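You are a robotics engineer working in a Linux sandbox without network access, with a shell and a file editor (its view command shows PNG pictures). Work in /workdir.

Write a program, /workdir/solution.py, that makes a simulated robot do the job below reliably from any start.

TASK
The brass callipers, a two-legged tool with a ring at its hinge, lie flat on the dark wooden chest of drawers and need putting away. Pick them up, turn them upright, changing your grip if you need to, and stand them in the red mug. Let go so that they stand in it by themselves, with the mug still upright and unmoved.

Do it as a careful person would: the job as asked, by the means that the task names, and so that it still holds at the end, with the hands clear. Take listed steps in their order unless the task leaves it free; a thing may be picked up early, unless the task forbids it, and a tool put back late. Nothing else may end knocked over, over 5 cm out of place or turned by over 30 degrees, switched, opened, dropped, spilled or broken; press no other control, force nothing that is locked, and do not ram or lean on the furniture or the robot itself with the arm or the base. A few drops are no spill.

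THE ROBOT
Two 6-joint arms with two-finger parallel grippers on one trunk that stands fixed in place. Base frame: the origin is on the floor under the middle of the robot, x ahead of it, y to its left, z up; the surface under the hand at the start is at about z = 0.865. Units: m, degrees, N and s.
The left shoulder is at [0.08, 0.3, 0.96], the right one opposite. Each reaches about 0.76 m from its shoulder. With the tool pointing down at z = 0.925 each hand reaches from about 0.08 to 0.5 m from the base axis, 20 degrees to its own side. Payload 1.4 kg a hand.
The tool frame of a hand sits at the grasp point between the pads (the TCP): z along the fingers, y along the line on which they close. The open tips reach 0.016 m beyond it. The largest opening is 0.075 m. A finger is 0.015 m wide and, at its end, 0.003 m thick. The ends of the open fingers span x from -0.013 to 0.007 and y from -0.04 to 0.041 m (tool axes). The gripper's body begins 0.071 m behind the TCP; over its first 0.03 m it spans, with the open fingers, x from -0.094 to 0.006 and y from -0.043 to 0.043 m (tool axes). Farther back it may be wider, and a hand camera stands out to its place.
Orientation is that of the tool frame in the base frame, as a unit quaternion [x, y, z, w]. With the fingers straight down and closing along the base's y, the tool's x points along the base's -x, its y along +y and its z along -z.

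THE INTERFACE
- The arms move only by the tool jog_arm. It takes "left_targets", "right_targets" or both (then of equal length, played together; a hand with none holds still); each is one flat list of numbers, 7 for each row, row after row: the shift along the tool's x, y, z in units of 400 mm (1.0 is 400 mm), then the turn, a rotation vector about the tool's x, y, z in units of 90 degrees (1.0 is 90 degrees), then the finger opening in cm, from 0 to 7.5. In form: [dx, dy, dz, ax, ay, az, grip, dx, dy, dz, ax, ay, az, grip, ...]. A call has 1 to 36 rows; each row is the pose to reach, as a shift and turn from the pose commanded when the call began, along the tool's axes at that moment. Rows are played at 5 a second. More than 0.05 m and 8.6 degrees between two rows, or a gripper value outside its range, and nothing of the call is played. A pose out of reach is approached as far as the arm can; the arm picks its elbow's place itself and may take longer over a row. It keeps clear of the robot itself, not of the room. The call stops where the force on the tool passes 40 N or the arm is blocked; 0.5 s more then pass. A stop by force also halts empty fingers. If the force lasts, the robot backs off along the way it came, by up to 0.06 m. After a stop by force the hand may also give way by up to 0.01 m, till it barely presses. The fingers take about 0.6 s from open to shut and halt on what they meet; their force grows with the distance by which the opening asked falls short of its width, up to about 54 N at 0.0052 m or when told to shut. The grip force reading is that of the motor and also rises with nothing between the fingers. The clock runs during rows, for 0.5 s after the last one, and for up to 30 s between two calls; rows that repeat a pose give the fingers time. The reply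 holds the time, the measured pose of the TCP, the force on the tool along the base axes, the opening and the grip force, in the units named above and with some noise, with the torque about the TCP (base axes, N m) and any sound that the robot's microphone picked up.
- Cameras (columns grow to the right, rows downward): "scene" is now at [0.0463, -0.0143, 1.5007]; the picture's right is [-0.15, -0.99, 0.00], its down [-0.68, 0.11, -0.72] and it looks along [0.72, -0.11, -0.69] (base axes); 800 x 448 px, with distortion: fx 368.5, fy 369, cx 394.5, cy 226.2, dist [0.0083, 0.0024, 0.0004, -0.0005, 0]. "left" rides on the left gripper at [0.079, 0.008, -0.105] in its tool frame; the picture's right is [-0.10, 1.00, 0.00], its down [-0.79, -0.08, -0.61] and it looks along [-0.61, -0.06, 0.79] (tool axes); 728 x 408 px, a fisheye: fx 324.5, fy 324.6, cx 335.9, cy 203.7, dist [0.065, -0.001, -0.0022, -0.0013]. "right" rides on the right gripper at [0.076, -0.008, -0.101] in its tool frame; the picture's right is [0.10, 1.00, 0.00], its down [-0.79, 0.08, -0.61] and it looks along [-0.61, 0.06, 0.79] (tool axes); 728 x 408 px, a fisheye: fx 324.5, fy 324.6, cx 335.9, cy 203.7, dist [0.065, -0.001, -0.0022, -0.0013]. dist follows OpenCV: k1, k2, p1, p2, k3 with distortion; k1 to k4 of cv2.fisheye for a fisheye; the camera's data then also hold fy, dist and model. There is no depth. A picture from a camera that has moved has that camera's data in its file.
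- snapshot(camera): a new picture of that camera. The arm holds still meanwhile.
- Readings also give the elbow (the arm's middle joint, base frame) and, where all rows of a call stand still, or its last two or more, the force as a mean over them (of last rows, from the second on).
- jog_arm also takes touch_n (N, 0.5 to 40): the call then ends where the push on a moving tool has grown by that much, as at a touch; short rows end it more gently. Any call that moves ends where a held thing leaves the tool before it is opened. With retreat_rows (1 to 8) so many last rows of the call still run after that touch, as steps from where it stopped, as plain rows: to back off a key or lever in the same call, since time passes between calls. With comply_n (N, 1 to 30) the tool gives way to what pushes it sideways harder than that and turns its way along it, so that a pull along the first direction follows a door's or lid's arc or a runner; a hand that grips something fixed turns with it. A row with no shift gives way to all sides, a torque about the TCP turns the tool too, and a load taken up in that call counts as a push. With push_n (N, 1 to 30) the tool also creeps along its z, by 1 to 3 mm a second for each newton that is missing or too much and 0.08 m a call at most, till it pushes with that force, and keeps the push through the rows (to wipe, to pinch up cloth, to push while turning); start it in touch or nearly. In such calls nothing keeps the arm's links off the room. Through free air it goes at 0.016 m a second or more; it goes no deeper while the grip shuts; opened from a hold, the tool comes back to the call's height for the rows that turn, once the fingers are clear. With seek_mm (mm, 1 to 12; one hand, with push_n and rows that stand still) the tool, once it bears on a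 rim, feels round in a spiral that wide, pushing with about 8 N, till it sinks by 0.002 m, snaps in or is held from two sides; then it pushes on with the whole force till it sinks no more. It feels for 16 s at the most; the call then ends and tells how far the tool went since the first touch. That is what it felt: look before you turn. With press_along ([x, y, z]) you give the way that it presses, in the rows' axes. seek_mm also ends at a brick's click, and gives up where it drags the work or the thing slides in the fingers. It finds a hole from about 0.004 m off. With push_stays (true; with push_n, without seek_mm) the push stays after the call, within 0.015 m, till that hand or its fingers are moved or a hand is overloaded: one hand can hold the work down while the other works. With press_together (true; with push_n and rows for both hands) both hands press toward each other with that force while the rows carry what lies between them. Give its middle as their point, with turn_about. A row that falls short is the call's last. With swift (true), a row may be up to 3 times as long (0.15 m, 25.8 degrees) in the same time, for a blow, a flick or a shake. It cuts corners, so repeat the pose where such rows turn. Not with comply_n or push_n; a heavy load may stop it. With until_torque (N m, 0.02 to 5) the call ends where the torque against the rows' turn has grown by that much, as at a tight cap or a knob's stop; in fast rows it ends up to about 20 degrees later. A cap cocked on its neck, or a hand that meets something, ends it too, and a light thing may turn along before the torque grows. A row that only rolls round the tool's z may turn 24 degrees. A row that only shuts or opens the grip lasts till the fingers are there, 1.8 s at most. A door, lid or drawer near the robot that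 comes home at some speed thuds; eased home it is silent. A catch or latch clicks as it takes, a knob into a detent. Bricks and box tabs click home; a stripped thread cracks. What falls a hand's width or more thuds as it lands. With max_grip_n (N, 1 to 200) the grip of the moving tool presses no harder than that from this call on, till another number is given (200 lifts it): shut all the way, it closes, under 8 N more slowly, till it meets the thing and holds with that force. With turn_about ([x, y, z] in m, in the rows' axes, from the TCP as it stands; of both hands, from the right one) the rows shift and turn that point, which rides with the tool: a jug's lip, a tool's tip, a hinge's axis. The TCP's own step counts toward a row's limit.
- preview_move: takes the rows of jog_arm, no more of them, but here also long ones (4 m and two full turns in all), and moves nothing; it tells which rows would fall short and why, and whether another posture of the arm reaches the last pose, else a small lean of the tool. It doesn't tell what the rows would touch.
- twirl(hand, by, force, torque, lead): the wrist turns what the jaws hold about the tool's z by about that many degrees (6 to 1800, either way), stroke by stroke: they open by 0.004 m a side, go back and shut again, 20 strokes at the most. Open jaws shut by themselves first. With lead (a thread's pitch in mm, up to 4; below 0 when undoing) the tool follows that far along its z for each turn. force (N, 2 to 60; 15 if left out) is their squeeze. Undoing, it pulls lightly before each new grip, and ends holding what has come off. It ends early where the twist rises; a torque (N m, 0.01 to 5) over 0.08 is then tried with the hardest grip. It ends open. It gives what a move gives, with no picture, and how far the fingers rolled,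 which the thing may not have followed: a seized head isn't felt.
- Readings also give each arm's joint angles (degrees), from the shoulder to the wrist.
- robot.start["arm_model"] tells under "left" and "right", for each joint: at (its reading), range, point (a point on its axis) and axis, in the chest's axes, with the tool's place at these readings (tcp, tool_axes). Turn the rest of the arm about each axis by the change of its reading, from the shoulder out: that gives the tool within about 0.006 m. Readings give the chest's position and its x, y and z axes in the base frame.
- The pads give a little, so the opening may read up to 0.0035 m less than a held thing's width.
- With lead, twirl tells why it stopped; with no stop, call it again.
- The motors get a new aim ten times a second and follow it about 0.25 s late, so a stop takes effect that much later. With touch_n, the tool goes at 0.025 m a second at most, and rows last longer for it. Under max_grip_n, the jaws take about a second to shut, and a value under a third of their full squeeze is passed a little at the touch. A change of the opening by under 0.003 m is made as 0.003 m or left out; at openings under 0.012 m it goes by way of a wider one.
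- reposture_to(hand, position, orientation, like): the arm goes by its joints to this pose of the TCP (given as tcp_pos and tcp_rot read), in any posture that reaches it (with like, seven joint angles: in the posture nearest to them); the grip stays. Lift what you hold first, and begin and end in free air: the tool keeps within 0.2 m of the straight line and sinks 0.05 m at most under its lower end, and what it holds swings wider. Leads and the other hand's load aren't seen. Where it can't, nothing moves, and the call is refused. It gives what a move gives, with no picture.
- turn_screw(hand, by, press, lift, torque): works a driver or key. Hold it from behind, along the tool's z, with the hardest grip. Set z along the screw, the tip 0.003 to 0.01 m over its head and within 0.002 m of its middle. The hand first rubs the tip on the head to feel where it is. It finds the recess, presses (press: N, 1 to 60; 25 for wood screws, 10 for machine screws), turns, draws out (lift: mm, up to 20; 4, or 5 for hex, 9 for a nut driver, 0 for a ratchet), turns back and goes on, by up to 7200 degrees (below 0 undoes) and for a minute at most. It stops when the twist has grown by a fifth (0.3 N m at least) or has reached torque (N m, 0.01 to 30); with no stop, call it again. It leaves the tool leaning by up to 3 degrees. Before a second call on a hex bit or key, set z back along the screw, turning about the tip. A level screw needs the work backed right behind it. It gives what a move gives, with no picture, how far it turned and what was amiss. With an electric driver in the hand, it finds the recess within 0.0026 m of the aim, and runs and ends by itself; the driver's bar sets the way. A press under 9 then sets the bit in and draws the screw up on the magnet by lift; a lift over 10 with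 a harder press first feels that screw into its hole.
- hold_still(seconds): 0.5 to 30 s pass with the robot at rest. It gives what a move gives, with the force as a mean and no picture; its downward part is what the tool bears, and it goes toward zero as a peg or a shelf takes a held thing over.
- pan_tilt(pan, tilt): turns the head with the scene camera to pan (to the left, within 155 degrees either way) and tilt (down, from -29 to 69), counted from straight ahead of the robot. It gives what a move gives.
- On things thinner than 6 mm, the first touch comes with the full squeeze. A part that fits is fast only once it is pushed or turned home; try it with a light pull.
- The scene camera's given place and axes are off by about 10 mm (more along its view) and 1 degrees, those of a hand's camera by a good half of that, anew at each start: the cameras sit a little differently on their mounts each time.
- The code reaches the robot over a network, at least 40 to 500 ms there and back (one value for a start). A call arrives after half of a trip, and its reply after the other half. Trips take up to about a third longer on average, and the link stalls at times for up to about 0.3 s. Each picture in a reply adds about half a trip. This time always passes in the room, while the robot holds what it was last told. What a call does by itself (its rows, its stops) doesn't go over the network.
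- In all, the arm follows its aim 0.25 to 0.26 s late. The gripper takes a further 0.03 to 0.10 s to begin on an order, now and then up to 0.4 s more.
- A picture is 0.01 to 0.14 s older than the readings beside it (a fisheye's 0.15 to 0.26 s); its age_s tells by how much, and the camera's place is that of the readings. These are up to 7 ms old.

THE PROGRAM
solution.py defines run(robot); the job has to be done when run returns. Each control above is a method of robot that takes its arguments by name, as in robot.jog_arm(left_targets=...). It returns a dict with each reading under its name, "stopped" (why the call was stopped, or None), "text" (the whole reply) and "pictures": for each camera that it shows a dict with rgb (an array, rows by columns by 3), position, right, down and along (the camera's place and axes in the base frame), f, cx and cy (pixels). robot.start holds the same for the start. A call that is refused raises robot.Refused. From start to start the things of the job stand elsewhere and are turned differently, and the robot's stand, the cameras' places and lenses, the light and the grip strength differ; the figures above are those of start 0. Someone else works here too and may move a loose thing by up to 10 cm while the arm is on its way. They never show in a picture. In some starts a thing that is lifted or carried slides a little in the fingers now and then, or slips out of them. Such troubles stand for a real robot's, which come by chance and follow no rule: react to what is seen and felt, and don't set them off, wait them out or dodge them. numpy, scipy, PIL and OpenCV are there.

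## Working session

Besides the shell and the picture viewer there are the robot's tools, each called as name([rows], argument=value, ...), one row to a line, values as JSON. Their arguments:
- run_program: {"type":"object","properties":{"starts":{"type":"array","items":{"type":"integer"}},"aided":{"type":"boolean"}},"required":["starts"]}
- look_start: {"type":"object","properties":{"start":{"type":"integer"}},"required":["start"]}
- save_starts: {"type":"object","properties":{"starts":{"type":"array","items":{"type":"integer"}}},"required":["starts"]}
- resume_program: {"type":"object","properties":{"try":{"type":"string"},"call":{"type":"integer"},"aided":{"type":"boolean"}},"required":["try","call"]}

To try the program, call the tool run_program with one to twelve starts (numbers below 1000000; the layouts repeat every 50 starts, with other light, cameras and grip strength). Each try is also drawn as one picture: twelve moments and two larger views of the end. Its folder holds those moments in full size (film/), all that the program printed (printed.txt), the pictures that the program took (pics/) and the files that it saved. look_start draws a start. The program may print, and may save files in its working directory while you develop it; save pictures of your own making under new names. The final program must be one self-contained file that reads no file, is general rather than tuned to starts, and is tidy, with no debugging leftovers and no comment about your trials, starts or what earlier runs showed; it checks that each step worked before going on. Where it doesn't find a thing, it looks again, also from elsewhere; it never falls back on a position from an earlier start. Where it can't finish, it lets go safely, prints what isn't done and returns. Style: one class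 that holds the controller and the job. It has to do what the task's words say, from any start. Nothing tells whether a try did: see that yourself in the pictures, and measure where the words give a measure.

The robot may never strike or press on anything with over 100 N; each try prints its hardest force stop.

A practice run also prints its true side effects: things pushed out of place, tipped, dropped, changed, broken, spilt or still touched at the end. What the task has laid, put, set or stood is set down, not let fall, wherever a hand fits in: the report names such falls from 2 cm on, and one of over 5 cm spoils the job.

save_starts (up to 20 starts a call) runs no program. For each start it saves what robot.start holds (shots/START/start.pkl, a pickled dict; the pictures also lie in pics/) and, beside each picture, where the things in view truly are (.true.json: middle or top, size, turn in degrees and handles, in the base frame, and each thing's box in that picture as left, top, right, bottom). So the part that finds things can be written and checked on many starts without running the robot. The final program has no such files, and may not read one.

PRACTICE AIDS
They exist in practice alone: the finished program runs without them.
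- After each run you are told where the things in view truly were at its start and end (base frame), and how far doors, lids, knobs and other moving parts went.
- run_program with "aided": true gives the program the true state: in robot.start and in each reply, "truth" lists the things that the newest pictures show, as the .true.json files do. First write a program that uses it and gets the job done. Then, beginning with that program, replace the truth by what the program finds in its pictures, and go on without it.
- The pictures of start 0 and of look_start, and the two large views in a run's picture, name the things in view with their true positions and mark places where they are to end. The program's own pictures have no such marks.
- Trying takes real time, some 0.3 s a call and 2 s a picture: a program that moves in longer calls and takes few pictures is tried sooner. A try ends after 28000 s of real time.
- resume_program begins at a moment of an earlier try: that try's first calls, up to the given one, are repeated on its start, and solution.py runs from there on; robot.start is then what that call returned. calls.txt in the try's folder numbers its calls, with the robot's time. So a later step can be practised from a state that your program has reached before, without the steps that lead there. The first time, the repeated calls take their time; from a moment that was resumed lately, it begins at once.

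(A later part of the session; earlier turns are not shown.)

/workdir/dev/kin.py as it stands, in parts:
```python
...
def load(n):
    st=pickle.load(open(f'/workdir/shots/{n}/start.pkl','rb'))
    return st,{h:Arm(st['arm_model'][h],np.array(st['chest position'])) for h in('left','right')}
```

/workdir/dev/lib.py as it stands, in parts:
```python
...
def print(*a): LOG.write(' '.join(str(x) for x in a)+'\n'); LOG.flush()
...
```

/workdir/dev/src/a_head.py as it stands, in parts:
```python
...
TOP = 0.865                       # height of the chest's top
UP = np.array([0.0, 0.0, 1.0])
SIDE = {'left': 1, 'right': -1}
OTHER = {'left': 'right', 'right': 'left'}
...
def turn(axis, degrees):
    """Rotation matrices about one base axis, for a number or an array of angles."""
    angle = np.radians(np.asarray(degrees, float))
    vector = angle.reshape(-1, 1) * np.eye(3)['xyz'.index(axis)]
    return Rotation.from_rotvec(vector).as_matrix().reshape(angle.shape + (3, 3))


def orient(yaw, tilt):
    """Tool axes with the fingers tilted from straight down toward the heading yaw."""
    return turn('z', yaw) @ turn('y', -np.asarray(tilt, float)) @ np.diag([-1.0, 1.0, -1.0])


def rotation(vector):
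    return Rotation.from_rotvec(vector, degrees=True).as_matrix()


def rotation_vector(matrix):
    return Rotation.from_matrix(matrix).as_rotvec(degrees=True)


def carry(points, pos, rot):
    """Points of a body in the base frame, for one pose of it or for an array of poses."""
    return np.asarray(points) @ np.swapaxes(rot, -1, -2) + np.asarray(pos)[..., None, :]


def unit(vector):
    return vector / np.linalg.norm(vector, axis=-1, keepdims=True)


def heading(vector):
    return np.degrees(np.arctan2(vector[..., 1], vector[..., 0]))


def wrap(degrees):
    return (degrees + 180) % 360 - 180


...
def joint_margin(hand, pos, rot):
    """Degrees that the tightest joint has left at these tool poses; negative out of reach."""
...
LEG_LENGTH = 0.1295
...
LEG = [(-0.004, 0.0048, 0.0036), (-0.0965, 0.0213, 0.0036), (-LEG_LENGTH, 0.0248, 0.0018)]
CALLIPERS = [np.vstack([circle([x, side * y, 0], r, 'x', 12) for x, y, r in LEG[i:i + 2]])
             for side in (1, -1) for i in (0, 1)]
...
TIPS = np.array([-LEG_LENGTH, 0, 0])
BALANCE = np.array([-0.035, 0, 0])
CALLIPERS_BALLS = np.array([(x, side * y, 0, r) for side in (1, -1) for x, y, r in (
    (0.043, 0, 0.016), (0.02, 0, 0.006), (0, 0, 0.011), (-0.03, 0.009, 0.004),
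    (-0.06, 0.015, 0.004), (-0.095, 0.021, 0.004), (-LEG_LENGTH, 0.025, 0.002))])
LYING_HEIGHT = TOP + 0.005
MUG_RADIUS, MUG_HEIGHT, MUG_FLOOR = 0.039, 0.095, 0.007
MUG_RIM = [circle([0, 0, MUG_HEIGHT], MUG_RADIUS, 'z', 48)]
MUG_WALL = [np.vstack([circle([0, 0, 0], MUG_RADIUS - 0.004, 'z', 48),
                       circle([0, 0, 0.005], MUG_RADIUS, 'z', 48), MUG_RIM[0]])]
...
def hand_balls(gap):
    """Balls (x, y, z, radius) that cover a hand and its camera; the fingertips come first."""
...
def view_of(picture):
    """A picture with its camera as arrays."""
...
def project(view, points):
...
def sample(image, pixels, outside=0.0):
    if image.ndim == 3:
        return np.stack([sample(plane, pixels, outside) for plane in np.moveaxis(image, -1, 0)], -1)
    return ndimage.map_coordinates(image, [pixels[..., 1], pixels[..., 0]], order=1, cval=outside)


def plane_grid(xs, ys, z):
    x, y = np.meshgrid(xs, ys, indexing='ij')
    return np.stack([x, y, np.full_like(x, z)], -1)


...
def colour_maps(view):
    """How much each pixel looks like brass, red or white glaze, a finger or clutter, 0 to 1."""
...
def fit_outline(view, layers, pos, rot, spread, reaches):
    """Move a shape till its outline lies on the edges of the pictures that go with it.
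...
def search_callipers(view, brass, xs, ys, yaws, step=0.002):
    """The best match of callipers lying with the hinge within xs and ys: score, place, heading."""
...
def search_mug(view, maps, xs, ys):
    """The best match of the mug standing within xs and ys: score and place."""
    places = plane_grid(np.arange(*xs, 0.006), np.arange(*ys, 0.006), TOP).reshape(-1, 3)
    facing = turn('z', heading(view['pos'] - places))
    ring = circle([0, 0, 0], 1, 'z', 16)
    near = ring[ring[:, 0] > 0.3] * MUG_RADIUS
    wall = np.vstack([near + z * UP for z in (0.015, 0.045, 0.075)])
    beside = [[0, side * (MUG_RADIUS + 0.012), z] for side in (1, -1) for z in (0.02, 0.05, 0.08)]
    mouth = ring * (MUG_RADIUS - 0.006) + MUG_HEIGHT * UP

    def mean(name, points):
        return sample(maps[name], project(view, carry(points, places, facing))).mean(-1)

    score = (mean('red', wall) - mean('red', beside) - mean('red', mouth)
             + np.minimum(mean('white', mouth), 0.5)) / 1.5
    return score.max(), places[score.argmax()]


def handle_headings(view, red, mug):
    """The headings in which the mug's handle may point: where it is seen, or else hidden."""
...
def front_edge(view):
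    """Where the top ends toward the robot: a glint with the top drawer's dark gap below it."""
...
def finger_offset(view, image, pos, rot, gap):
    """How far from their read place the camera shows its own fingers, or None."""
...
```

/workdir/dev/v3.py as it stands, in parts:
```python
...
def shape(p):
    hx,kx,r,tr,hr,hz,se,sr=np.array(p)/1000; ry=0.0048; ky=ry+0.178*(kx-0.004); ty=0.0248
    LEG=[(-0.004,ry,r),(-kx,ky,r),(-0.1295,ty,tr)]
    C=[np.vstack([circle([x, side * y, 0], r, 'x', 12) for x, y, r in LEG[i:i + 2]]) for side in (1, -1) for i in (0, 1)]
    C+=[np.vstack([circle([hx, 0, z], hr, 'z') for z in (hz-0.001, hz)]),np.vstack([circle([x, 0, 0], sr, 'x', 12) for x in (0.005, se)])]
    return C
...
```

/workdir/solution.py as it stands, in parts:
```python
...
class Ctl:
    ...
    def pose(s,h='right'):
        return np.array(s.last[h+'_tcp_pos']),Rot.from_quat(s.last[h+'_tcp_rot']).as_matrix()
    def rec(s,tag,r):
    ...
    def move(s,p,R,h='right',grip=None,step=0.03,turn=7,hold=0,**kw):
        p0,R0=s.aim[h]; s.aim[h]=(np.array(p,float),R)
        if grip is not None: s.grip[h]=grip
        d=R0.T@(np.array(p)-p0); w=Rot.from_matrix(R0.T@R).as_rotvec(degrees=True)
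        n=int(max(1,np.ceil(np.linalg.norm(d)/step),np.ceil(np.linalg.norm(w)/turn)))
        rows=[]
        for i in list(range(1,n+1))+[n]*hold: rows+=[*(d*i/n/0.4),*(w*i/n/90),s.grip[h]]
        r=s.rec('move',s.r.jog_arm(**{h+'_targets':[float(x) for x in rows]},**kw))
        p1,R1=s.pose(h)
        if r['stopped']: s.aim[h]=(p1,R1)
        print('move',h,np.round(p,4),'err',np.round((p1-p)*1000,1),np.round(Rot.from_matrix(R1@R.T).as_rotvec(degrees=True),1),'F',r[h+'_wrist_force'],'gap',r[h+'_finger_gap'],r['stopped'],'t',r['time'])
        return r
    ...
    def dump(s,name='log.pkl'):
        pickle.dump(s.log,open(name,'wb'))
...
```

View /workdir/dev/z.png

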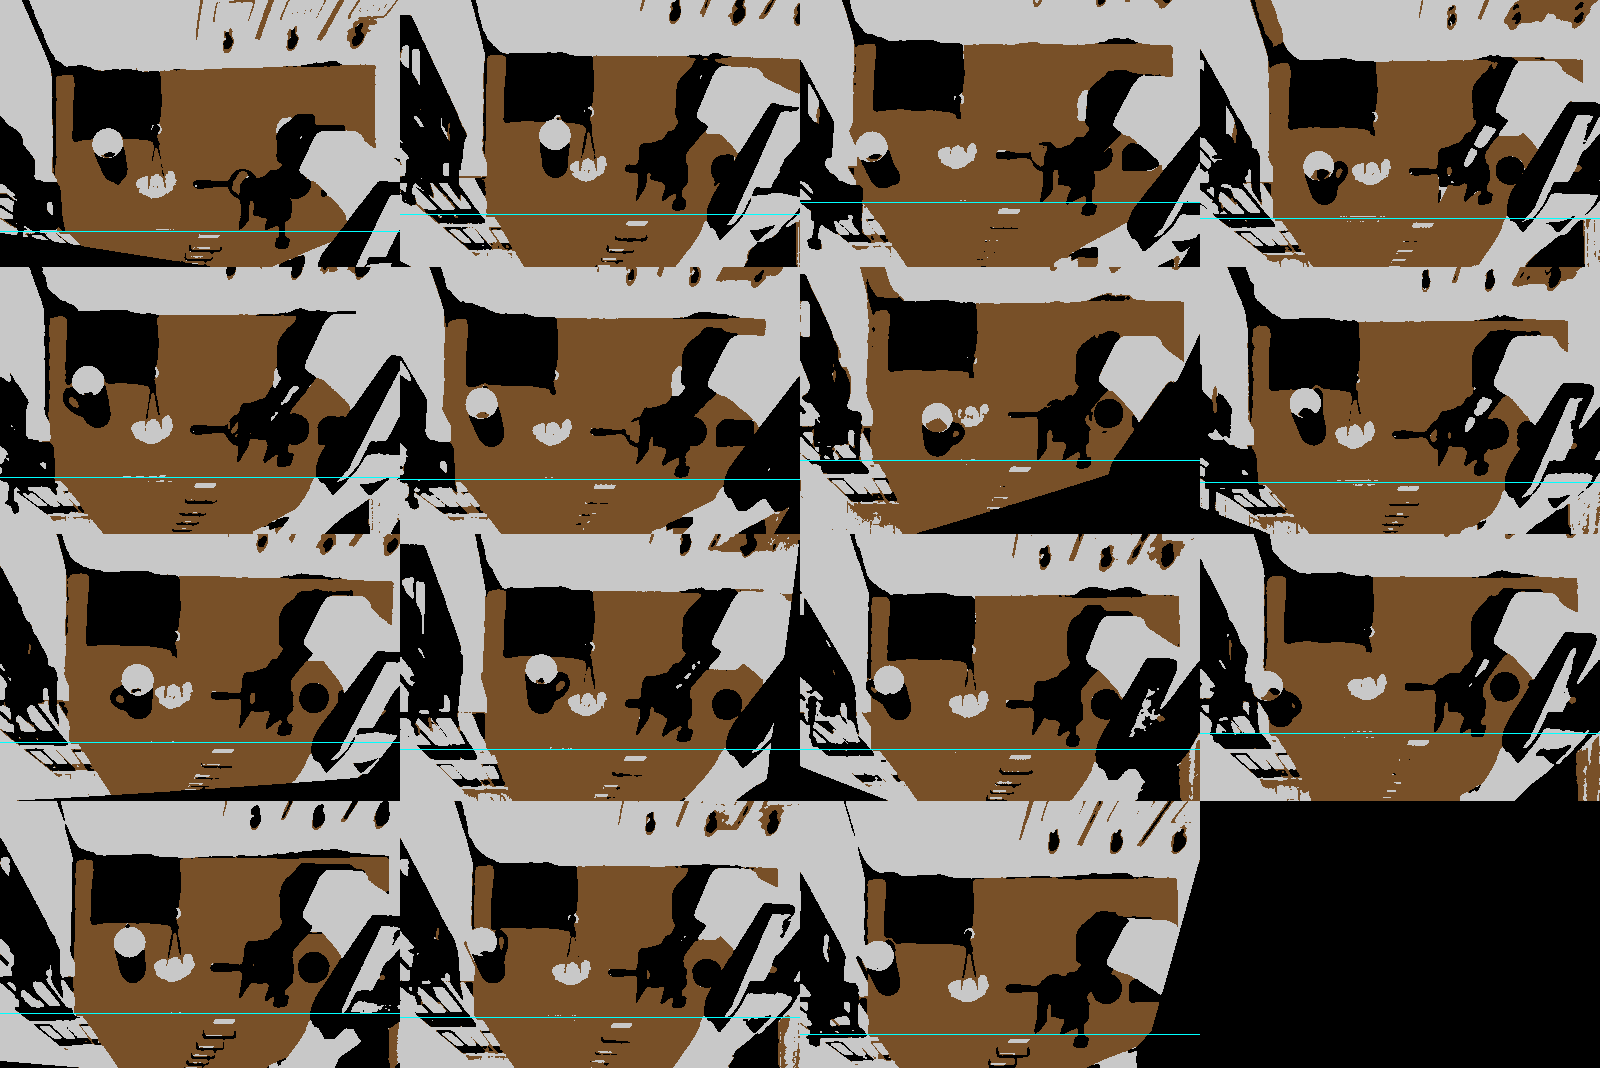

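```bash
cd /workdir && python3 -c "
import pickle
L=pickle.load(open('runs/008_start4/log.pkl','rb'))
for i in (15,16,18):
    t=L[i][1]['text']; print(i,repr(t[t.index('right_elbow'):]), [k for k in L[i][1] if not k.startswith(('left','right'))])
L=pickle.load(open('runs/006_start4/log.pkl','rb'))
seen=set()
for tag,r in L:
    t=r['text']
    if 'head pan' in t:
        x=t[t.index('head pan'):].split('\n',1)[1:] 
        pre=t[:t.index('time:')]
        k=(pre[:60],str(x)[:60])
        if k not in seen: seen.add(k); print(repr(pre),x,r['stopped'])
"; cat runs/008_start4/calls.txt | head -8 | cut -c1-200
```

```text
15 "right_elbow: [0.2761, -0.1819, 1.0958]\nright hand out of reach, approached as far as the arm can: row 3 (row 3: joint 4 at its end (1 is at the shoulder); short by 0.012 m and 0.0 degrees)\nright joints allow a turn about the tool's z of: [0.0, -80.0]\nchest position: [-0.0002, -0.0001, 0.96]\nchest axes: [[1.0, 0.0, 0.0], [0.0, 1.0, 0.0], [0.0, 0.0, 1.0]]\nhead pan, tilt: [8.7, 51.5]" ['stopped', 'text', 'time', 'chest position', 'chest axes', 'head pan, tilt', 'truth', 'pictures']
16 "right_elbow: [0.2759, -0.1812, 1.096]\nright hand out of reach, approached as far as the arm can: row 1 (row 1: joint 4 at its end (1 is at the shoulder); short by 0.017 m and 3.0 degrees)\nright joints allow a turn about the tool's z of: [0.0, -80.0]\nchest position: [-0.0002, -0.0001, 0.96]\nchest axes: [[1.0, 0.0, 0.0], [0.0, 1.0, 0.0], [0.0, 0.0, 1.0]]\nhead pan, tilt: [8.7, 51.5]" ['stopped', 'text', 'time', 'chest position', 'chest axes', 'head pan, tilt', 'truth', 'pictures']
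18 "right_elbow: [0.275, -0.1811, 1.0969]\nright joints allow a turn about the tool's z of: [150.0, -80.0]\nchest position: [-0.0002, -0.0001, 0.96]\nchest axes: [[1.0, 0.0, 0.0], [0.0, 1.0, 0.0], [0.0, 0.0, 1.0]]\nhead pan, tilt: [8.7, 51.5]" ['stopped', 'text', 'time', 'chest position', 'chest axes', 'head pan, tilt', 'truth', 'pictures']
'' [] None
'' ['stopped in row 4 (right hand): the held thing left the tool; the commanded pose is now the measured one'] stopped in row 4 (right hand): the held thing left the tool; the commanded pose is now the measured one
1 1.2 s jog_arm
2 4.2 s jog_arm
3 5.2 s jog_arm
4 6.1 s jog_arm
5 7.2 s jog_arm
6 10.1 s jog_arm
7 12.3 s jog_arm
8 14.6 s jog_arm
```

```bash
cd /workdir && cat >> dev/src/a_head.py <<'E'


def match_callipers(view, brass, pos, rot, shown=LEG_LENGTH):
    """How well callipers in each of these poses match, from the ring to this far down the legs."""
    down = np.linspace(0.012, shown - 0.003, 14)
    spine = np.interp(down, [-x for x, _, _ in LEG], [y for _, y, _ in LEG])
    probes = np.vstack([np.c_[-down, spine], np.c_[-down, -spine], [[0.015, 0], [0.025, 0]]])
    points = carry(np.c_[probes, np.zeros(len(probes))], pos, rot)
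    axis = rot[..., None, :, 0]
    aside = unit(np.cross(axis, points - view['pos'])) * 0.011

    def seen(where):
        return sample(brass, project(view, where))

    score = (seen(points) - (seen(points + aside) + seen(points - aside)) / 2).mean(-1)
    if shown < LEG_LENGTH:
        return score
    ends = points[..., [13, 27], :]
    return score + 0.2 * (seen(ends) - seen(ends - 0.007 * axis)).mean(-1)
E
cat > dev/src/b_job.py <<'E'


# ----------------------------------------------------------------------------------------- job

PINCH = np.array([0.0, 0.0, 0.016])     # the middle between the fingertips, in the tool frame
LEG_GRIPS = (-0.08, -0.10)              # places along the callipers where the legs are taken
HINGE_OPENING, LEG_OPENING = 0.046, 0.070
LOOK_HEIGHT = 0.05
MAP_XS, MAP_YS = np.arange(0.2, 0.95, 0.003), np.arange(-0.75, 0.45, 0.003)


class Setback(Exception):
    """A step did not work; the job goes on from a fresh look."""


def between(start, end, step, swing):
    """Evenly spaced poses after start up to end, at most step (m) and swing (degrees) apart."""
    shift, spin = end[0] - start[0], rotation_vector(end[1] @ start[1].T)
    count = int(max(1, np.ceil(np.linalg.norm(shift) / step), np.ceil(np.linalg.norm(spin) / swing)))
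    return [(start[0] + shift * part, rotation(spin * part) @ start[1])
            for part in np.arange(1, count + 1) / count]


def along_path(start, path, step=0.02, swing=5):
    poses = []
    for first, second in zip([start, *path], path):
        poses += between(first, second, step, swing)
    return np.array([pos for pos, _ in poses]), np.array([rot for _, rot in poses])


def grip_pose(hinge, yaw, along, facing, tilt, height=0.0):
    """Tool poses with the fingertips at a height over a place along the lying callipers."""
    rot = orient(yaw + facing, tilt)
    return hinge + along * turn('z', yaw)[..., 0] + (height - 0.005) * UP - rot @ PINCH, rot


class CallipersJob:
    """The controller and the job."""

    def __init__(self, robot):
        self.robot = robot
        self.readings = robot.start
        self.aim = {hand: self.pose(hand) for hand in SIDE}
        self.opening = {hand: 0.075 for hand in SIDE}
        self.mount = {}                   # by hand: where its camera shows the tool, tool axes
        self.scene_shift = np.zeros(3)    # brings the scene camera's places to the arm's
        self.mug = None
        self.columns = None               # mug and handle as upright cylinders (x, y, radius, top)
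        self.edge = None
        self.clutter = None
        self.pale = None

    # ----------------------------------------------------------------------------------- motion

    def pose(self, hand):
        return (np.array(self.readings[hand + '_tcp_pos']),
                Rotation.from_quat(self.readings[hand + '_tcp_rot']).as_matrix())

    def gap(self, hand):
        return self.readings[hand + '_finger_gap']

    def move(self, hand, path, step=0.035, swing=7, rest=0, **options):
        """Go through the poses of path in straight lines; a stop on the way is a setback."""
        poses = list(zip(*along_path(self.aim[hand], path, step, swing)))
        poses += poses[-1:] * rest
        while poses:
            batch, poses = poses[:36], poses[36:]
            origin, axes = self.aim[hand]
            rows = [np.r_[(pos - origin) @ axes / 0.4, rotation_vector(axes.T @ rot) / 90,
                          self.opening[hand] * 100] for pos, rot in batch]
            self.readings = self.robot.jog_arm(**{hand + '_targets': np.ravel(rows).tolist()},
                                               **options)
            self.aim[hand] = batch[-1]
            if self.readings['stopped'] or 'out of reach' in self.readings['text']:
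                self.aim[hand] = self.pose(hand)
                raise Setback(self.readings['stopped'] or f'the {hand} arm fell short')

    def shift(self, hand, by, **options):
        pos, rot = self.aim[hand]
        self.move(hand, [(pos + by, rot)], **options)

    def settle(self, hand, within=0.002, rounds=3):
        """Make up for what the soft joints leave between the aim and the tool."""
        goal = self.aim[hand]
        for _ in range(rounds):
            pos, rot = self.pose(hand)
            miss = np.linalg.norm(goal[0] - pos)
            if miss > 0.04:
                self.aim[hand] = pos, rot
                raise Setback(f'the {hand} arm did not get to its aim')
            if miss < within and np.linalg.norm(rotation_vector(goal[1] @ rot.T)) < 1.5:
                return
            self.aim[hand] = pos + 0.15 * (goal[0] - pos), rot
            self.move(hand, [goal], rest=1)

    def set_opening(self, hand, opening, **options):
        self.opening[hand] = opening
        self.move(hand, [self.aim[hand]], rest=2, **options)

    def room(self, pos, rot, balls):
        """The least distance between the mug and a body's balls, for each of its poses."""
        centres = carry(balls[:, :3], pos, rot)[..., None, :]
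        beside = np.linalg.norm(centres[..., :2] - self.columns[:, :2], axis=-1) - self.columns[:, 2]
        above = centres[..., 2] - self.columns[:, 3]
        return (np.hypot(np.maximum(beside, 0), np.maximum(above, 0)) - balls[:, 3:]).min((-1, -2))

    def travel(self, hand, goal, load=None):
        """Go to a pose by the first of a few routes that is within reach and clear of the mug."""
        start = self.aim[hand]
        balls = hand_balls(self.opening[hand])
        if load is not None:
            balls = np.vstack([balls, np.c_[carry(CALLIPERS_BALLS[:, :3], *load),
                                            CALLIPERS_BALLS[:, 3]]])

        def lifted(pose, up, back):
            inward = unit((np.array([0.06, 0.3 * SIDE[hand], 0]) - pose[0]) * [1, 1, 0])
            return pose[0] + up * UP + back * inward, pose[1]

        detours = [(0.05, 0.02), (0.02, 0.07), (0.10, 0.05), (0.07, 0.12), (0.15, 0.10)]
        routes = [[goal]]
        for detour in detours:
            first, last = lifted(start, *detour), lifted(goal, *detour)
            routes += [[first, goal], [last, goal], [first, last, goal]]
        ratings = []
        for route in routes:
            pos, rot = along_path(start, route)
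            rating = -1.0
            if joint_margin(hand, pos, rot).min() >= min(1, joint_margin(hand, *start)):
                rating = 0.0
                if self.columns is not None:
                    ends = min(0.035, self.room(*start, balls), self.room(*goal, balls))
                    rating = min(0.0, self.room(pos, rot, balls).min() - ends + 0.002)
            ratings.append(rating)
        if max(ratings) < -0.015:
            raise Setback(f'no clear way for the {hand} hand')
        self.move(hand, routes[int(np.argmax(ratings))])

    def park(self, hand, out=0.0):
        """Take an empty hand up and then back beside the trunk, out of the head's view."""
        pos, rot = self.aim[hand]
        home = np.array([0.25, (0.36 + out) * SIDE[hand], 0.99]), orient(0, 15)
        if np.linalg.norm(pos - home[0]) < 0.01:
            return
        if pos[2] < TOP + LOOK_HEIGHT:
            inward = unit((home[0] - pos) * [1, 1, 0]) * (joint_margin(hand, pos + 0.05 * UP, rot) < 2)
            self.move(hand, [(pos + 0.02 * UP, rot), (pos + 0.05 * UP + 0.025 * inward, rot)])
        self.travel(hand, home)
        self.settle(hand, 0.008, 1)

    # ---------------------------------------------------------------------------------- looking

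    def look(self, camera):
        """A new picture, with the camera's place put right as far as it is known, and its maps."""
        view = view_of(self.robot.snapshot(camera=camera)['pictures'][camera])
        maps = colour_maps(view)
        if camera == 'scene':
            view['pos'] += self.scene_shift
        elif camera in self.mount:
            view['pos'] -= self.pose(camera)[1] @ self.mount[camera]
        return view, maps

    def find_mug(self, view, maps, near=None, loose=False):
        """The mug's place as this picture shows it, or None; loose for a roughly placed camera."""
        window = ((0.28, 0.85), (-0.6, 0.4)) if near is None else near[:2, None] + [-0.07, 0.07]
        score, place = search_mug(view, maps, *window)
        if score < 0.4:
            return None
        layers = [(maps['red'], MUG_WALL), (maps['white'], MUG_RIM)]
        spread = [0.02, 0.02, 0.015, 3, 3, 0.01] if loose else [0.015, 0.015, 0.001, 0.5, 0.5, 0.01]
        place, axes, shares = fit_outline(view, layers, place, np.eye(3), spread,
                                          (10, 7, 5, 3, 2) if loose else (5, 3, 2))
        self.log('mug', round(score, 2), place, shares)  # DEV
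        return place + MUG_HEIGHT * (axes[:, 2] - UP) if min(shares) > 0.3 else None

    def note_mug(self, view, maps):
        """Bring the mug's place up to date from a scene picture; tells whether it was seen."""
        place = self.find_mug(view, maps)
        if place is None:
            return False
        if self.mug is None or np.linalg.norm(place - self.mug) > 0.008:
            ways = turn('z', handle_headings(view, maps['red'], place))[:, :2, 0]
            self.columns = np.array([[*place[:2], MUG_RADIUS, TOP + MUG_HEIGHT]] + [
                [*(place[:2] + way * out), 0.013, TOP + 0.087] for way in ways for out in (0.05, 0.065)])
        self.mug = place
        return True

    def find_lying(self, view, maps):
        """The hinge's place and the heading of the lying callipers in a scene picture, or None."""
        score, hinge, yaw = search_callipers(view, maps['brass'], (self.edge - 0.01, self.edge + 0.5),
                                             (-0.68, 0.36), np.arange(-180, 180, 3))
        if score < 0.15:
            return None
        hinge, axes, (share,) = fit_outline(view, [(maps['brass'], CALLIPERS)], hinge, turn('z', yaw),
                                            [0.01, 0.01, 0.001, 0.5, 0.5, 5], (3, 2, 2))
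        self.log('lying', round(score, 2), hinge, heading(axes[:, 0]), share)  # DEV
        return (np.r_[hinge[:2], LYING_HEIGHT], heading(axes[:, 0])) if share > 0.5 else None

    def stands_in_mug(self, view, maps):
        """Whether a scene picture shows the callipers' hinge end sticking out of the mug."""
        ways = [(way, lean, spin, back) for way in range(0, 360, 8) for lean in range(0, 36, 3)
                for spin in (-30, 0, 30, 90) for back in (-0.01, 0, 0.01, 0.02)]
        way, lean, spin, back = np.array(ways).T
        rot = turn('z', way) @ turn('y', lean - 90) @ turn('x', spin)
        pos = self.mug + MUG_FLOOR * UP - back[:, None] * turn('z', way)[..., 0] - rot @ TIPS
        scores = match_callipers(view, maps['brass'], pos, rot, shown=0.04)
        self.log('standing', scores.max(), ways[scores.argmax()])  # DEV
        return scores.max() > 0.4

    def map_top(self, view, maps, hinge, yaw):
        """Map how far each place on the top is from other things, and where it is pale."""
        grid = plane_grid(MAP_XS, MAP_YS, TOP)
        pixels = project(view, grid)
        own = carry(CALLIPERS_BALLS[:, :3], hinge, turn('z', yaw))
        apart = np.linalg.norm(grid[..., None, :] - own, axis=-1) - CALLIPERS_BALLS[:, 3]
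        other = (apart.min(-1) > 0.018) & (grid[..., 0] > self.edge + 0.02)
        taken = (cv2.GaussianBlur(sample(maps['clutter'], pixels, 1), (0, 0), 0.8) > 0.5) & other
        self.clutter = ndimage.distance_transform_edt(~taken) * 0.003
        self.pale = ((sample(maps['white'], pixels) > 0.3) & other).astype(float)
        self.keep('map', (taken, self.pale, self.edge, hinge, yaw, self.columns))  # DEV

    def on_map(self, layer, points):
        return sample(layer, (points[..., 1::-1] - [MAP_YS[0], MAP_XS[0]]) / 0.003)

    def survey(self):
        """Look over the top with both hands aside: the lying callipers, or None if they stand."""
        for pan, tilt, out in ((0, 55, 0), (20, 48, 0.08), (-25, 60, 0.08), (0, 42, 0.14)):
            for hand in SIDE:
                self.park(hand, out)
            if abs(np.subtract(self.readings['head pan, tilt'], (pan, tilt))).max() > 1.5:
                self.readings = self.robot.pan_tilt(pan=pan, tilt=tilt)
            view, maps = self.look('scene')
            if not self.note_mug(view, maps):
                continue
            self.edge = front_edge(view)
            lying = self.find_lying(view, maps)
            if lying is not None:
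                self.map_top(view, maps, *lying)
                return lying
            if self.stands_in_mug(view, maps):
                return None
        raise Setback('the mug or the callipers are not to be seen')

    def inspect(self, hand, hinge, yaw, leeway):
        """The pose of the lying callipers as the hand's own camera shows it."""
        view, maps = self.look(hand)
        if hand not in self.mount:
            pos, rot = self.pose(hand)
            offset = finger_offset(view, maps['finger'], pos, rot, self.gap(hand))
            if offset is None:
                raise Setback('the hand camera does not show the fingers clearly')
            self.mount[hand] = offset @ rot
            view['pos'] -= offset
            self.log('mount', self.mount[hand])  # DEV
        score, place, turned = search_callipers(
            view, maps['brass'], *(hinge[:2, None] + [-leeway, leeway]), yaw + np.arange(-16, 17, 2))
        if score > 0.2:
            place, axes, (share,) = fit_outline(
                view, [(maps['brass'], CALLIPERS)], place, turn('z', turned),
                [0.02, 0.02, 0.012, 3, 3, 5], (12, 10, 7, 5, 3, 2))
            self.log('inspect', round(score, 2), place, rotation_vector(axes @ turn('z', -yaw)), share)  # DEV
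            if share > 0.55:
                return place, axes
        raise Setback('the callipers are not where they were seen')

    def follow(self, hand, hinge, axes):
        """Their pose from close by, where only the hinge end shows."""
        view, maps = self.look(hand)
        shifts = plane_grid(np.arange(-0.016, 0.0161, 0.002), np.arange(-0.016, 0.0161, 0.002), 0)
        places = hinge + shifts.reshape(-1, 3)
        scores = match_callipers(view, maps['brass'], places, axes, shown=0.05)
        place, found, (share,) = fit_outline(view, [(maps['brass'], CALLIPERS)], places[scores.argmax()],
                                             axes, [0.01, 0.01, 0.002, 1, 1, 3], (12, 9, 6, 4, 2))
        self.log('follow', round(scores.max(), 2), place, place - hinge, rotation_vector(found @ axes.T), share)  # DEV
        if share < 0.22:
            raise Setback('the callipers are not where they were seen')
        return place, found

    # --------------------------------------------------------------------------------- planning

    def grip_fits(self, hand, hinge, yaw, along, facing, tilt, opening, room=0.015):
        """Whether the hand can come down on callipers in these poses with this grip."""
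        pos, rot = grip_pose(hinge, yaw, along, facing, tilt)
        balls = hand_balls(opening)
        return ((joint_margin(hand, pos, rot) > 4) & (joint_margin(hand, pos + 0.02 * UP, rot) > 1)
                & (self.room(pos, rot, balls) > room))

    def hinge_tilt(self, hand, hinge, yaw, most):
        """The least tilt at which the hand can take the hinge; infinite where there is none."""
        tilts = np.full(np.shape(yaw), np.inf)
        for tilt in range(most, -1, -2):
            fits = self.grip_fits(hand, hinge, yaw, 0, 0, tilt, HINGE_OPENING)
            tilts = np.where(fits, tilt, tilts)
        pos, rot = grip_pose(hinge, yaw, 0, 0, 0)
        tips = carry(hand_balls(HINGE_OPENING)[:2, :3], pos, rot)
        return np.where(self.on_map(self.clutter, tips).min(-1) > 0.008, tilts, np.inf)

    def standing_pose(self, hand, load):
        """The tool pose that holds the callipers' tips in the middle of the mug's mouth, or None."""
        rim = self.mug + MUG_HEIGHT * UP
        straight = heading(rim - [0.06, 0.3 * SIDE[hand], 0])
        tips = load[0] + load[1] @ TIPS
        for least_room in (0.02, 0.008):
            for aside in (0, -8, 8, -16, 16, -25, 25):
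                rot = orient(straight + aside, 90)
                pos = rim - rot @ tips
                if (joint_margin(hand, pos + np.outer([-0.09, 0.05], UP), np.array([rot] * 2)).min() > 2
                        and self.room(pos - 0.09 * UP, rot, hand_balls(0.05)[6:]) > least_room):
                    return pos, rot
        return None

    def plan_slide(self, carriers, hinge, yaw):
        """A grip and a way over the top to where one of the carriers can take the hinge."""
        steps = np.arange(-0.21, 0.211, 0.015)
        dx, dy, spin = (a.ravel() for a in np.meshgrid(steps, steps, np.arange(-100, 101, 10)))
        goals, yaws = hinge + np.c_[dx, dy, 0 * dx], yaw + spin
        points = carry(CALLIPERS_BALLS[:, :3], goals, turn('z', yaws))
        free = (self.on_map(self.clutter, points) - CALLIPERS_BALLS[:, 3]).min(-1)
        inside = points[..., 0].min(-1) - self.edge
        balance = np.minimum(goals[:, 0], (goals + turn('z', yaws) @ BALANCE)[:, 0]) - self.edge
        good = (free > 0.006) & (inside > -0.025) & (balance > 0.045)
        goals, yaws, free, inside = goals[good], yaws[good], free[good], inside[good]
        tilts = np.min([self.hinge_tilt(hand, goals, yaws, 12) for hand in carriers], 0)
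        costs = (tilts / 8 + np.linalg.norm(goals - hinge, axis=1) / 0.15 + abs(yaws - yaw) / 90
                 + np.maximum(0, 0.02 - free) / 0.015 + np.maximum(0, 0.015 - inside) / 0.025)
        order = np.argsort(costs)[:min(900, np.isfinite(costs).sum())]
        goals, yaws, costs = goals[order], yaws[order], costs[order]
        plans = []
        for grip in self.sliding_grips(hinge, yaw) if len(order) else []:
            for pull in (0.0, 0.03, 0.06):
                hinges, headings = self.slide_ways(hinge, yaw, goals, yaws, grip, pull)
                total = costs + self.slide_costs(hinges, headings, grip)
                best = total.argmin()
                plans.append((total[best], grip, hinges[best], headings[best]))
        plan = min(plans, key=lambda plan: plan[0], default=(np.inf,))
        if not np.isfinite(plan[0]):
            raise Setback('no way to bring the callipers within reach')
        self.log('plan', plan[0], plan[1], plan[2][[0, 3, -1]], plan[3][[0, -1]], 'edge', self.edge)  # DEV
        return plan[1:]

    def sliding_grips(self, hinge, yaw):
        """The grips (hand, along, facing, tilt) with which the callipers can be slid from here."""
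        for hand in SIDE:
            for facing in (0, 180):
                for along in (*LEG_GRIPS, 0.0):
                    opening = LEG_OPENING if along else HINGE_OPENING
                    tilts = [tilt for tilt in range(6, 39 if along else 23, 4) if self.grip_fits(
                        hand, hinge, yaw, along, facing, tilt, opening, 0.006)]
                    for tilt in tilts[:2]:
                        yield hand, along, facing, tilt

    @staticmethod
    def slide_ways(hinge, yaw, goals, yaws, grip, pull):
        """Poses of the callipers on ways that begin with a straight pull toward the hand."""
        back = -pull * turn('z', yaw + grip[2])[:, 0]
        part = np.r_[np.zeros(3), np.linspace(0, 1, 13)]
        pulled = np.r_[0, 1 / 3, 2 / 3, np.ones(13)][:, None]
        hinges = hinge + pulled * back + part[:, None] * (goals - hinge - back)[:, None]
        return hinges, yaw + part * (yaws - yaw)[:, None]

    def slide_costs(self, hinges, yaws, grip):
        """What speaks against each way of sliding; infinite for one that cannot be gone."""
        hand, along, facing, tilt = grip
        pos, rot = grip_pose(hinges, yaws, along, facing, tilt)
        balls = hand_balls(LEG_OPENING - 0.01 if along else HINGE_OPENING)
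        axes = turn('z', yaws)
        fingertips = carry(balls[:2, :3], pos, rot)
        points = np.concatenate([carry(CALLIPERS_BALLS[:, :3], hinges, axes), fingertips], -2)
        free = self.on_map(self.clutter, points) - np.r_[CALLIPERS_BALLS[:, 3], balls[:2, 3]]
        room = np.minimum(self.room(pos, rot, balls), self.room(hinges, axes, CALLIPERS_BALLS))
        crowding = np.maximum(0, np.minimum(free[:, :1], 0.016) - free).max((1, 2))
        nearness = np.maximum(0, np.minimum(room[:, :1], 0.03) - room).max(1)
        overhang = np.maximum(0, self.edge + 0.015 - fingertips[..., 0]).max((1, 2))
        balance = (hinges + axes @ BALANCE)[..., 0] - self.edge
        possible = ((joint_margin(hand, pos, rot).min(1) > 3) & (room.min(1) > 0.005)
                    & (crowding < 0.018) & (overhang < 0.03)
                    & (balance.min(1) >= np.minimum(balance[:, 0], 0.04)))
        cost = (crowding / 0.008 + nearness / 0.012 + overhang / 0.015 + tilt / 40
                + np.maximum(0, 0.02 - room[:, 0]) / 0.01 + 0.3 * (along != LEG_GRIPS[0])
                + self.on_map(self.pale, points).mean((1, 2)))
        return np.where(possible, cost, np.inf)

    # --------------------------------------------------------------------------------- handling

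    def approach(self, hand, hinge, yaw, facing, tilt, opening):
        """Bring the open hand to where its camera shows all of the callipers, and look."""
        self.opening[hand] = opening
        poses = [grip_pose(hinge, yaw, -0.035 + back * np.cos(np.radians(facing)), facing,
                           tilt + more, LOOK_HEIGHT + up)
                 for up in (0, 0.03, 0.06) for back in (-0.06, -0.08, -0.04) for more in (0, 6, 12, -8)]
        poses = [pose for pose in poses if joint_margin(hand, *pose) > 3]
        if not poses:
            raise Setback('no place from which the hand can look at the callipers')
        self.travel(hand, max(poses, key=lambda pose: min(0.03, self.room(*pose, hand_balls(opening)))))
        self.settle(hand, 0.006, 1)
        mug = self.mug
        self.note_mug(*self.look('scene'))
        if np.linalg.norm(self.mug - mug) > 0.015:
            raise Setback('the mug has been moved')
        return self.inspect(hand, hinge, yaw, 0.06)

    def touch_down(self, hand):
        """Lower the fingertips from a little above the top till they rest on it."""
        self.shift(hand, -0.022 * UP, step=0.008)
        for _ in range(4):
            height = self.pose(hand)[0][2]
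            self.shift(hand, -0.005 * UP, rest=1)
            if height - self.pose(hand)[0][2] < 0.0015:
                self.shift(hand, min(0, self.aim[hand][0][2] - height + 0.005) * -UP)
                return
        raise Setback('the fingertips did not meet the top')

    def come_down(self, hand, place, axes, along, facing, tilt):
        """Set the open fingers on the top astride the callipers; gives their pose in the tool."""
        for _ in range(3):
            local_pos, local_rot = grip_pose(np.zeros(3), 0, along, facing, tilt, 0.017)
            lean = rotation_vector(axes @ turn('z', -heading(axes[:, 0])))
            level = rotation(np.clip(lean, -3, 3)) @ turn('z', heading(axes[:, 0]))
            rot = level @ local_rot
            if joint_margin(hand, place + level @ local_pos, rot) < 2:
                level = turn('z', heading(axes[:, 0]))
                rot = level @ local_rot
            self.travel(hand, (place + level @ local_pos, rot))
            self.settle(hand)
            if along:
                self.touch_down(hand)
                return None
            place, axes = self.follow(hand, place, axes)
            self.shift(hand, (place + level @ local_pos - self.pose(hand)[0]) * [1, 1, 0])
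            self.touch_down(hand)
            pos, rot = self.pose(hand)
            place[2] = (pos + rot @ PINCH)[2] + 0.005
            place, axes = self.follow(hand, place, axes)
            miss = (place - 0.005 * axes[:, 2] - pos) @ rot - PINCH
            self.log('miss', miss)  # DEV
            if abs(miss[0]) < 0.004 and abs(miss[1]) < 0.006:
                return (place - pos) @ rot * [1, 0, 1], rot.T @ axes
            self.shift(hand, 0.02 * UP)
        raise Setback('the fingers did not come to the hinge')

    def let_go(self, hand, opening):
        """Open on the top without pressing on it, and rise clear of the callipers."""
        self.aim[hand] = self.aim[hand][0] + 0.004 * UP, self.aim[hand][1]
        self.set_opening(hand, opening)
        self.shift(hand, 0.025 * UP, step=0.015)

    def slide(self, carriers, hinge, yaw):
        """Draw the callipers over the top to where their hinge can be taken from above."""
        (hand, along, facing, tilt), hinges, yaws = self.plan_slide(carriers, hinge, yaw)
        place, axes = self.approach(hand, hinge, yaw, facing, tilt,
                                    LEG_OPENING if along else HINGE_OPENING)
        offset = self.agree(hinge, yaw, place, axes, along)
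        self.come_down(hand, place, axes, along, facing, tilt)
        self.set_opening(hand, 0, max_grip_n=25)
        width = self.gap(hand)
        if not (0.03 < width < 0.058 if along else 0.016 < width < 0.026):
            raise Setback('the fingers did not close on the callipers')
        pos, rot = grip_pose(hinges + offset, yaws, along, facing, tilt)
        start, tool = self.aim[hand]
        fade = np.linspace(1, 0, len(pos))[:, None]
        pos += (start - pos[0]) * np.c_[fade, fade, np.ones_like(fade)]
        self.move(hand, list(zip(pos, rot @ rot[0].T @ tool))[1:], step=0.015, swing=5)
        if abs(self.gap(hand) - width) > 0.012:
            raise Setback('the callipers slipped while being drawn nearer')
        self.let_go(hand, width + 0.016)

    def agree(self, hinge, yaw, place, axes, along):
        """Check the hand's sight of the callipers against the head's, and bring the two together."""
        middle = np.array([along, 0, 0])
        seen = place + axes @ middle
        offset = (seen - hinge - turn('z', yaw) @ middle) * [1, 1, 0]
        turned = abs(wrap(heading(axes[:, 0]) - yaw))
        self.log('agree', offset, turned)  # DEV
        if np.linalg.norm(offset) > 0.04 or turned > 9:
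            raise Setback('the callipers have been moved')
        self.scene_shift += offset
        self.mug = self.mug + offset
        self.columns[:, :2] += offset[:2]
        return offset

    def pick_up(self, hand, hinge, yaw, tilt):
        """Take the hinge and lift the callipers off the top; gives their pose in the tool."""
        place, axes = self.approach(hand, hinge, yaw, 0, tilt, HINGE_OPENING)
        self.agree(hinge, yaw, place, axes, 0)
        tilts = [t for t in range(0, 21, 2) if self.grip_fits(
            hand, place, heading(axes[:, 0]), 0, 0, t, HINGE_OPENING, 0.005)]
        if not tilts:
            raise Setback('the hinge is out of reach')
        load = self.come_down(hand, place, axes, 0, 0, tilts[0])
        self.set_opening(hand, 0, max_grip_n=200)
        if not 0.016 < self.gap(hand) < 0.026:
            raise Setback('the fingers did not close on the hinge')
        pos, rot = self.aim[hand]
        self.move(hand, [(pos + 0.02 * UP, rot), (pos + 0.045 * UP, rot @ turn('y', 8))], step=0.01)
        self.check_hold(hand)
        return load

    def check_hold(self, hand):
        if self.gap(hand) < 0.004:
            raise Setback('the callipers slipped out of the fingers')

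    def watch_mug(self, hand):
        """Point the free hand's camera at the mug's mouth from a little above."""
        rim = self.mug + MUG_HEIGHT * UP
        poses = []
        for way in (20, 30, 10, 40, 50, 0):
            for distance in (0.32, 0.28, 0.37):
                rot = orient(-way * SIDE[hand], 38)
                eye = rim + distance * orient(-way * SIDE[hand], 60)[:, 2] * -1
                poses.append((eye - rot @ [0.079, 0, -0.105], rot))
        for pos, rot in poses:
            if joint_margin(hand, pos, rot) > 8 and (SIDE[hand] * pos[1] > 0.12):
                self.opening[hand] = 0.075
                self.travel(hand, (pos, rot))
                return True
        return False

    def sight_tips(self, hand, load, cameras):
        """Where the held callipers' tips are from the middle of the mug's mouth, and their axes."""
        tool_pos, tool_rot = self.pose(hand)
        rim = self.mug + MUG_HEIGHT * UP
        expected = tool_pos + tool_rot @ load[0], tool_rot @ load[1]
        guess = expected[0] + expected[1] @ TIPS - rim
        weight, total, found = np.eye(3) / 0.03 ** 2, guess / 0.03 ** 2, None
        for camera in cameras:
            view, maps = self.look(camera)
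            if camera == 'scene':
                mug = self.mug
                if not self.note_mug(view, maps):
                    continue
                if np.linalg.norm(self.mug - mug) > 0.015:
                    return None
                mug = self.mug
            else:
                mug = self.find_mug(view, maps, self.mug, loose=True)
                if mug is None:
                    continue
            hinge = expected[0] + mug + MUG_HEIGHT * UP - rim
            span = np.arange(-0.033, 0.0331, 0.003)
            ray = unit(hinge + expected[1] @ TIPS - view['pos'])
            aside = unit(np.cross(ray, UP))
            shifts = (span[:, None, None] * aside + span[:, None] * np.cross(ray, aside)).reshape(-1, 3)
            pivots = np.array([expected[1] @ turn('y', p) @ turn('z', r)
                               for p in (-16, -8, 0, 8, 16) for r in (-5, 0, 5)])
            pos = np.tile(hinge + shifts, (len(pivots), 1))
            rot = np.repeat(pivots, len(shifts), 0)
            scores = match_callipers(view, maps['brass'], pos, rot)
            best = scores.argmax()
            pos, rot, (share,) = fit_outline(view, [(maps['brass'], CALLIPERS)], pos[best], rot[best],
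                                             [0.008] * 3 + [4] * 3, (4, 3, 2, 2))
            tips = pos + rot @ TIPS - mug - MUG_HEIGHT * UP
            self.log('tips', camera, round(scores[best], 2), tips, 'guess', guess, rotation_vector(rot @ expected[1].T), share)  # DEV
            self.keep('fit', (camera, view['pos'], pos, rot, mug))  # DEV
            if share > 0.35:
                sure = (np.eye(3) - np.outer(ray, ray)) / 0.0015 ** 2 + np.outer(ray, ray) / 0.03 ** 2
                weight, total = weight + sure, total + sure @ tips
                found = rot if found is None else found
        if found is None:
            raise Setback('the callipers are not to be seen over the mug')
        return np.linalg.solve(weight, total), found

    def stand(self, hand, load):
        """Turn the callipers upright, lower them to the mug's floor and leave them there."""
        pose = self.standing_pose(hand, load)
        if pose is None:
            raise Setback('the mug is out of reach')
        self.travel(hand, (pose[0] + 0.05 * UP, pose[1]), load)
        self.check_hold(hand)
        self.settle(hand, 0.004, 2)
        cameras = ['scene'] + [OTHER[hand]] * self.watch_mug(OTHER[hand])
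        for height in (0.02, 0.012, 0.012, 0.012):
            tips, axes = self.sight_tips(hand, load, cameras)
            pos, rot = self.pose(hand)
            local = tips @ turn('z', heading(rot[:, 2]))
            self.log('aim', tips, local)  # DEV
            if abs(local[0]) < 0.005 and abs(local[1]) < 0.002 and tips[2] < 0.025:
                break
            self.move(hand, [(pos - tips + height * UP + (self.aim[hand][0] - pos) * 0, self.aim[hand][1])])
            self.settle(hand)
        goal = pos - tips * [0, 0, 1] - (MUG_HEIGHT - MUG_FLOOR) * UP
        self.move(hand, [(goal + 0.06 * UP, self.aim[hand][1])], step=0.01)
        self.settle(hand)
        self.look('scene'); self.look('left')  # DEV
        self.move(hand, [(goal + 0.012 * UP, self.aim[hand][1])], step=0.01)
        self.settle(hand, 0.003, 1)
        self.shift(hand, -0.018 * UP, step=0.005, rest=1)
        self.look('scene'); self.look('left')  # DEV
        self.check_hold(hand)
        self.set_opening(hand, 0.05)
        self.look('left')  # DEV
        self.shift(hand, -0.08 * self.aim[hand][1][:, 2] + 0.005 * UP, step=0.015)

    def attempt(self):
        """Look, then do the next thing that is needed; tells whether the job is done."""
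        lying = self.survey()
        if lying is None:
            return True
        hinge, yaw = lying
        load = np.array([0, 0, 0.011]), orient(0, 0).T
        carriers = [hand for hand in SIDE if self.standing_pose(hand, load) is not None]
        if not carriers:
            raise Setback('the mug is out of reach')
        tilt, hand = min((float(self.hinge_tilt(hand, hinge, yaw, 16)), hand) for hand in carriers)
        if np.isfinite(tilt):
            self.stand(hand, self.pick_up(hand, hinge, yaw, tilt))
        else:
            self.slide(carriers, hinge, yaw)
        return False

    def run(self):
        for _ in range(6):
            try:
                if self.attempt():
                    print('The callipers stand in the mug.')
                    return
            except Setback as setback:
                print('Setback:', setback)
                self.log('SETBACK', setback)  # DEV
                for hand in SIDE:
                    if self.opening[hand] == 0:
                        self.set_opening(hand, 0.06)
        print('Not done: the callipers do not stand in the mug.')


def run(robot):
    CallipersJob(robot).run()
E
cat > dev/src/c_dev.py <<'E'


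# ======== development harness
import pickle, traceback, time
_LOG = open('log.txt', 'w'); _KEEP = []
def _fmt(x):
    if isinstance(x, np.ndarray):
        return str(np.round(x * 1000, 1).tolist()) + 'mm' if abs(x).max() < 0.1 else str(np.round(x, 4 if abs(x).max() < 1.6 else 1).tolist())
    if isinstance(x, (float, np.floating)): return '%.3f' % x
    if isinstance(x, (list, tuple)): return '(' + ', '.join(_fmt(y) for y in x) + ')'
    return str(x)
def _log(*a): _LOG.write(' '.join(_fmt(x) for x in a) + '\n'); _LOG.flush()
CallipersJob.log = staticmethod(_log)
CallipersJob.keep = staticmethod(lambda tag, data: _KEEP.append((tag, data)))
class _Proxy:
    def __init__(s, robot): s.r = robot; s.start = robot.start; s.n = 0; s.last = robot.start; s.Refused = robot.Refused; s.job = None
    def __getattr__(s, name):
        def call(**kw):
            r = getattr(s.r, name)(**kw); s.n += 1
            if name == 'snapshot':
                _KEEP.append(('snap', dict(n=s.n, camera=kw['camera'], picture=r['pictures'][kw['camera']], truth=r.get('truth'), state={k: v for k, v in s.last.items() if k not in ('pictures', 'text', 'truth')})))
                t = {x['name']: x for x in r.get('truth') or []}; c = t.get('brass map callipers'); m = t.get('red mug')
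                _log('#%d snap' % s.n, kw['camera'], c and (c['centre'], c['yaw'], c['tilt']), m and m['top'])
            else:
                s.last = r
                if name != 'jog_arm': _log('#%d' % s.n, name, kw)
            return r
        return call
_move = CallipersJob.move
def _logged_move(self, hand, path, *a, **kw):
    try: _move(self, hand, path, *a, **kw)
    finally:
        r = self.readings; p, R = self.pose(hand); g, G = path[-1]
        extra = [l for l in r['text'].split('\n') if not l.startswith(('time', 'left_', 'right_', 'chest', 'head', 'truth')) and 'joints allow' not in l]
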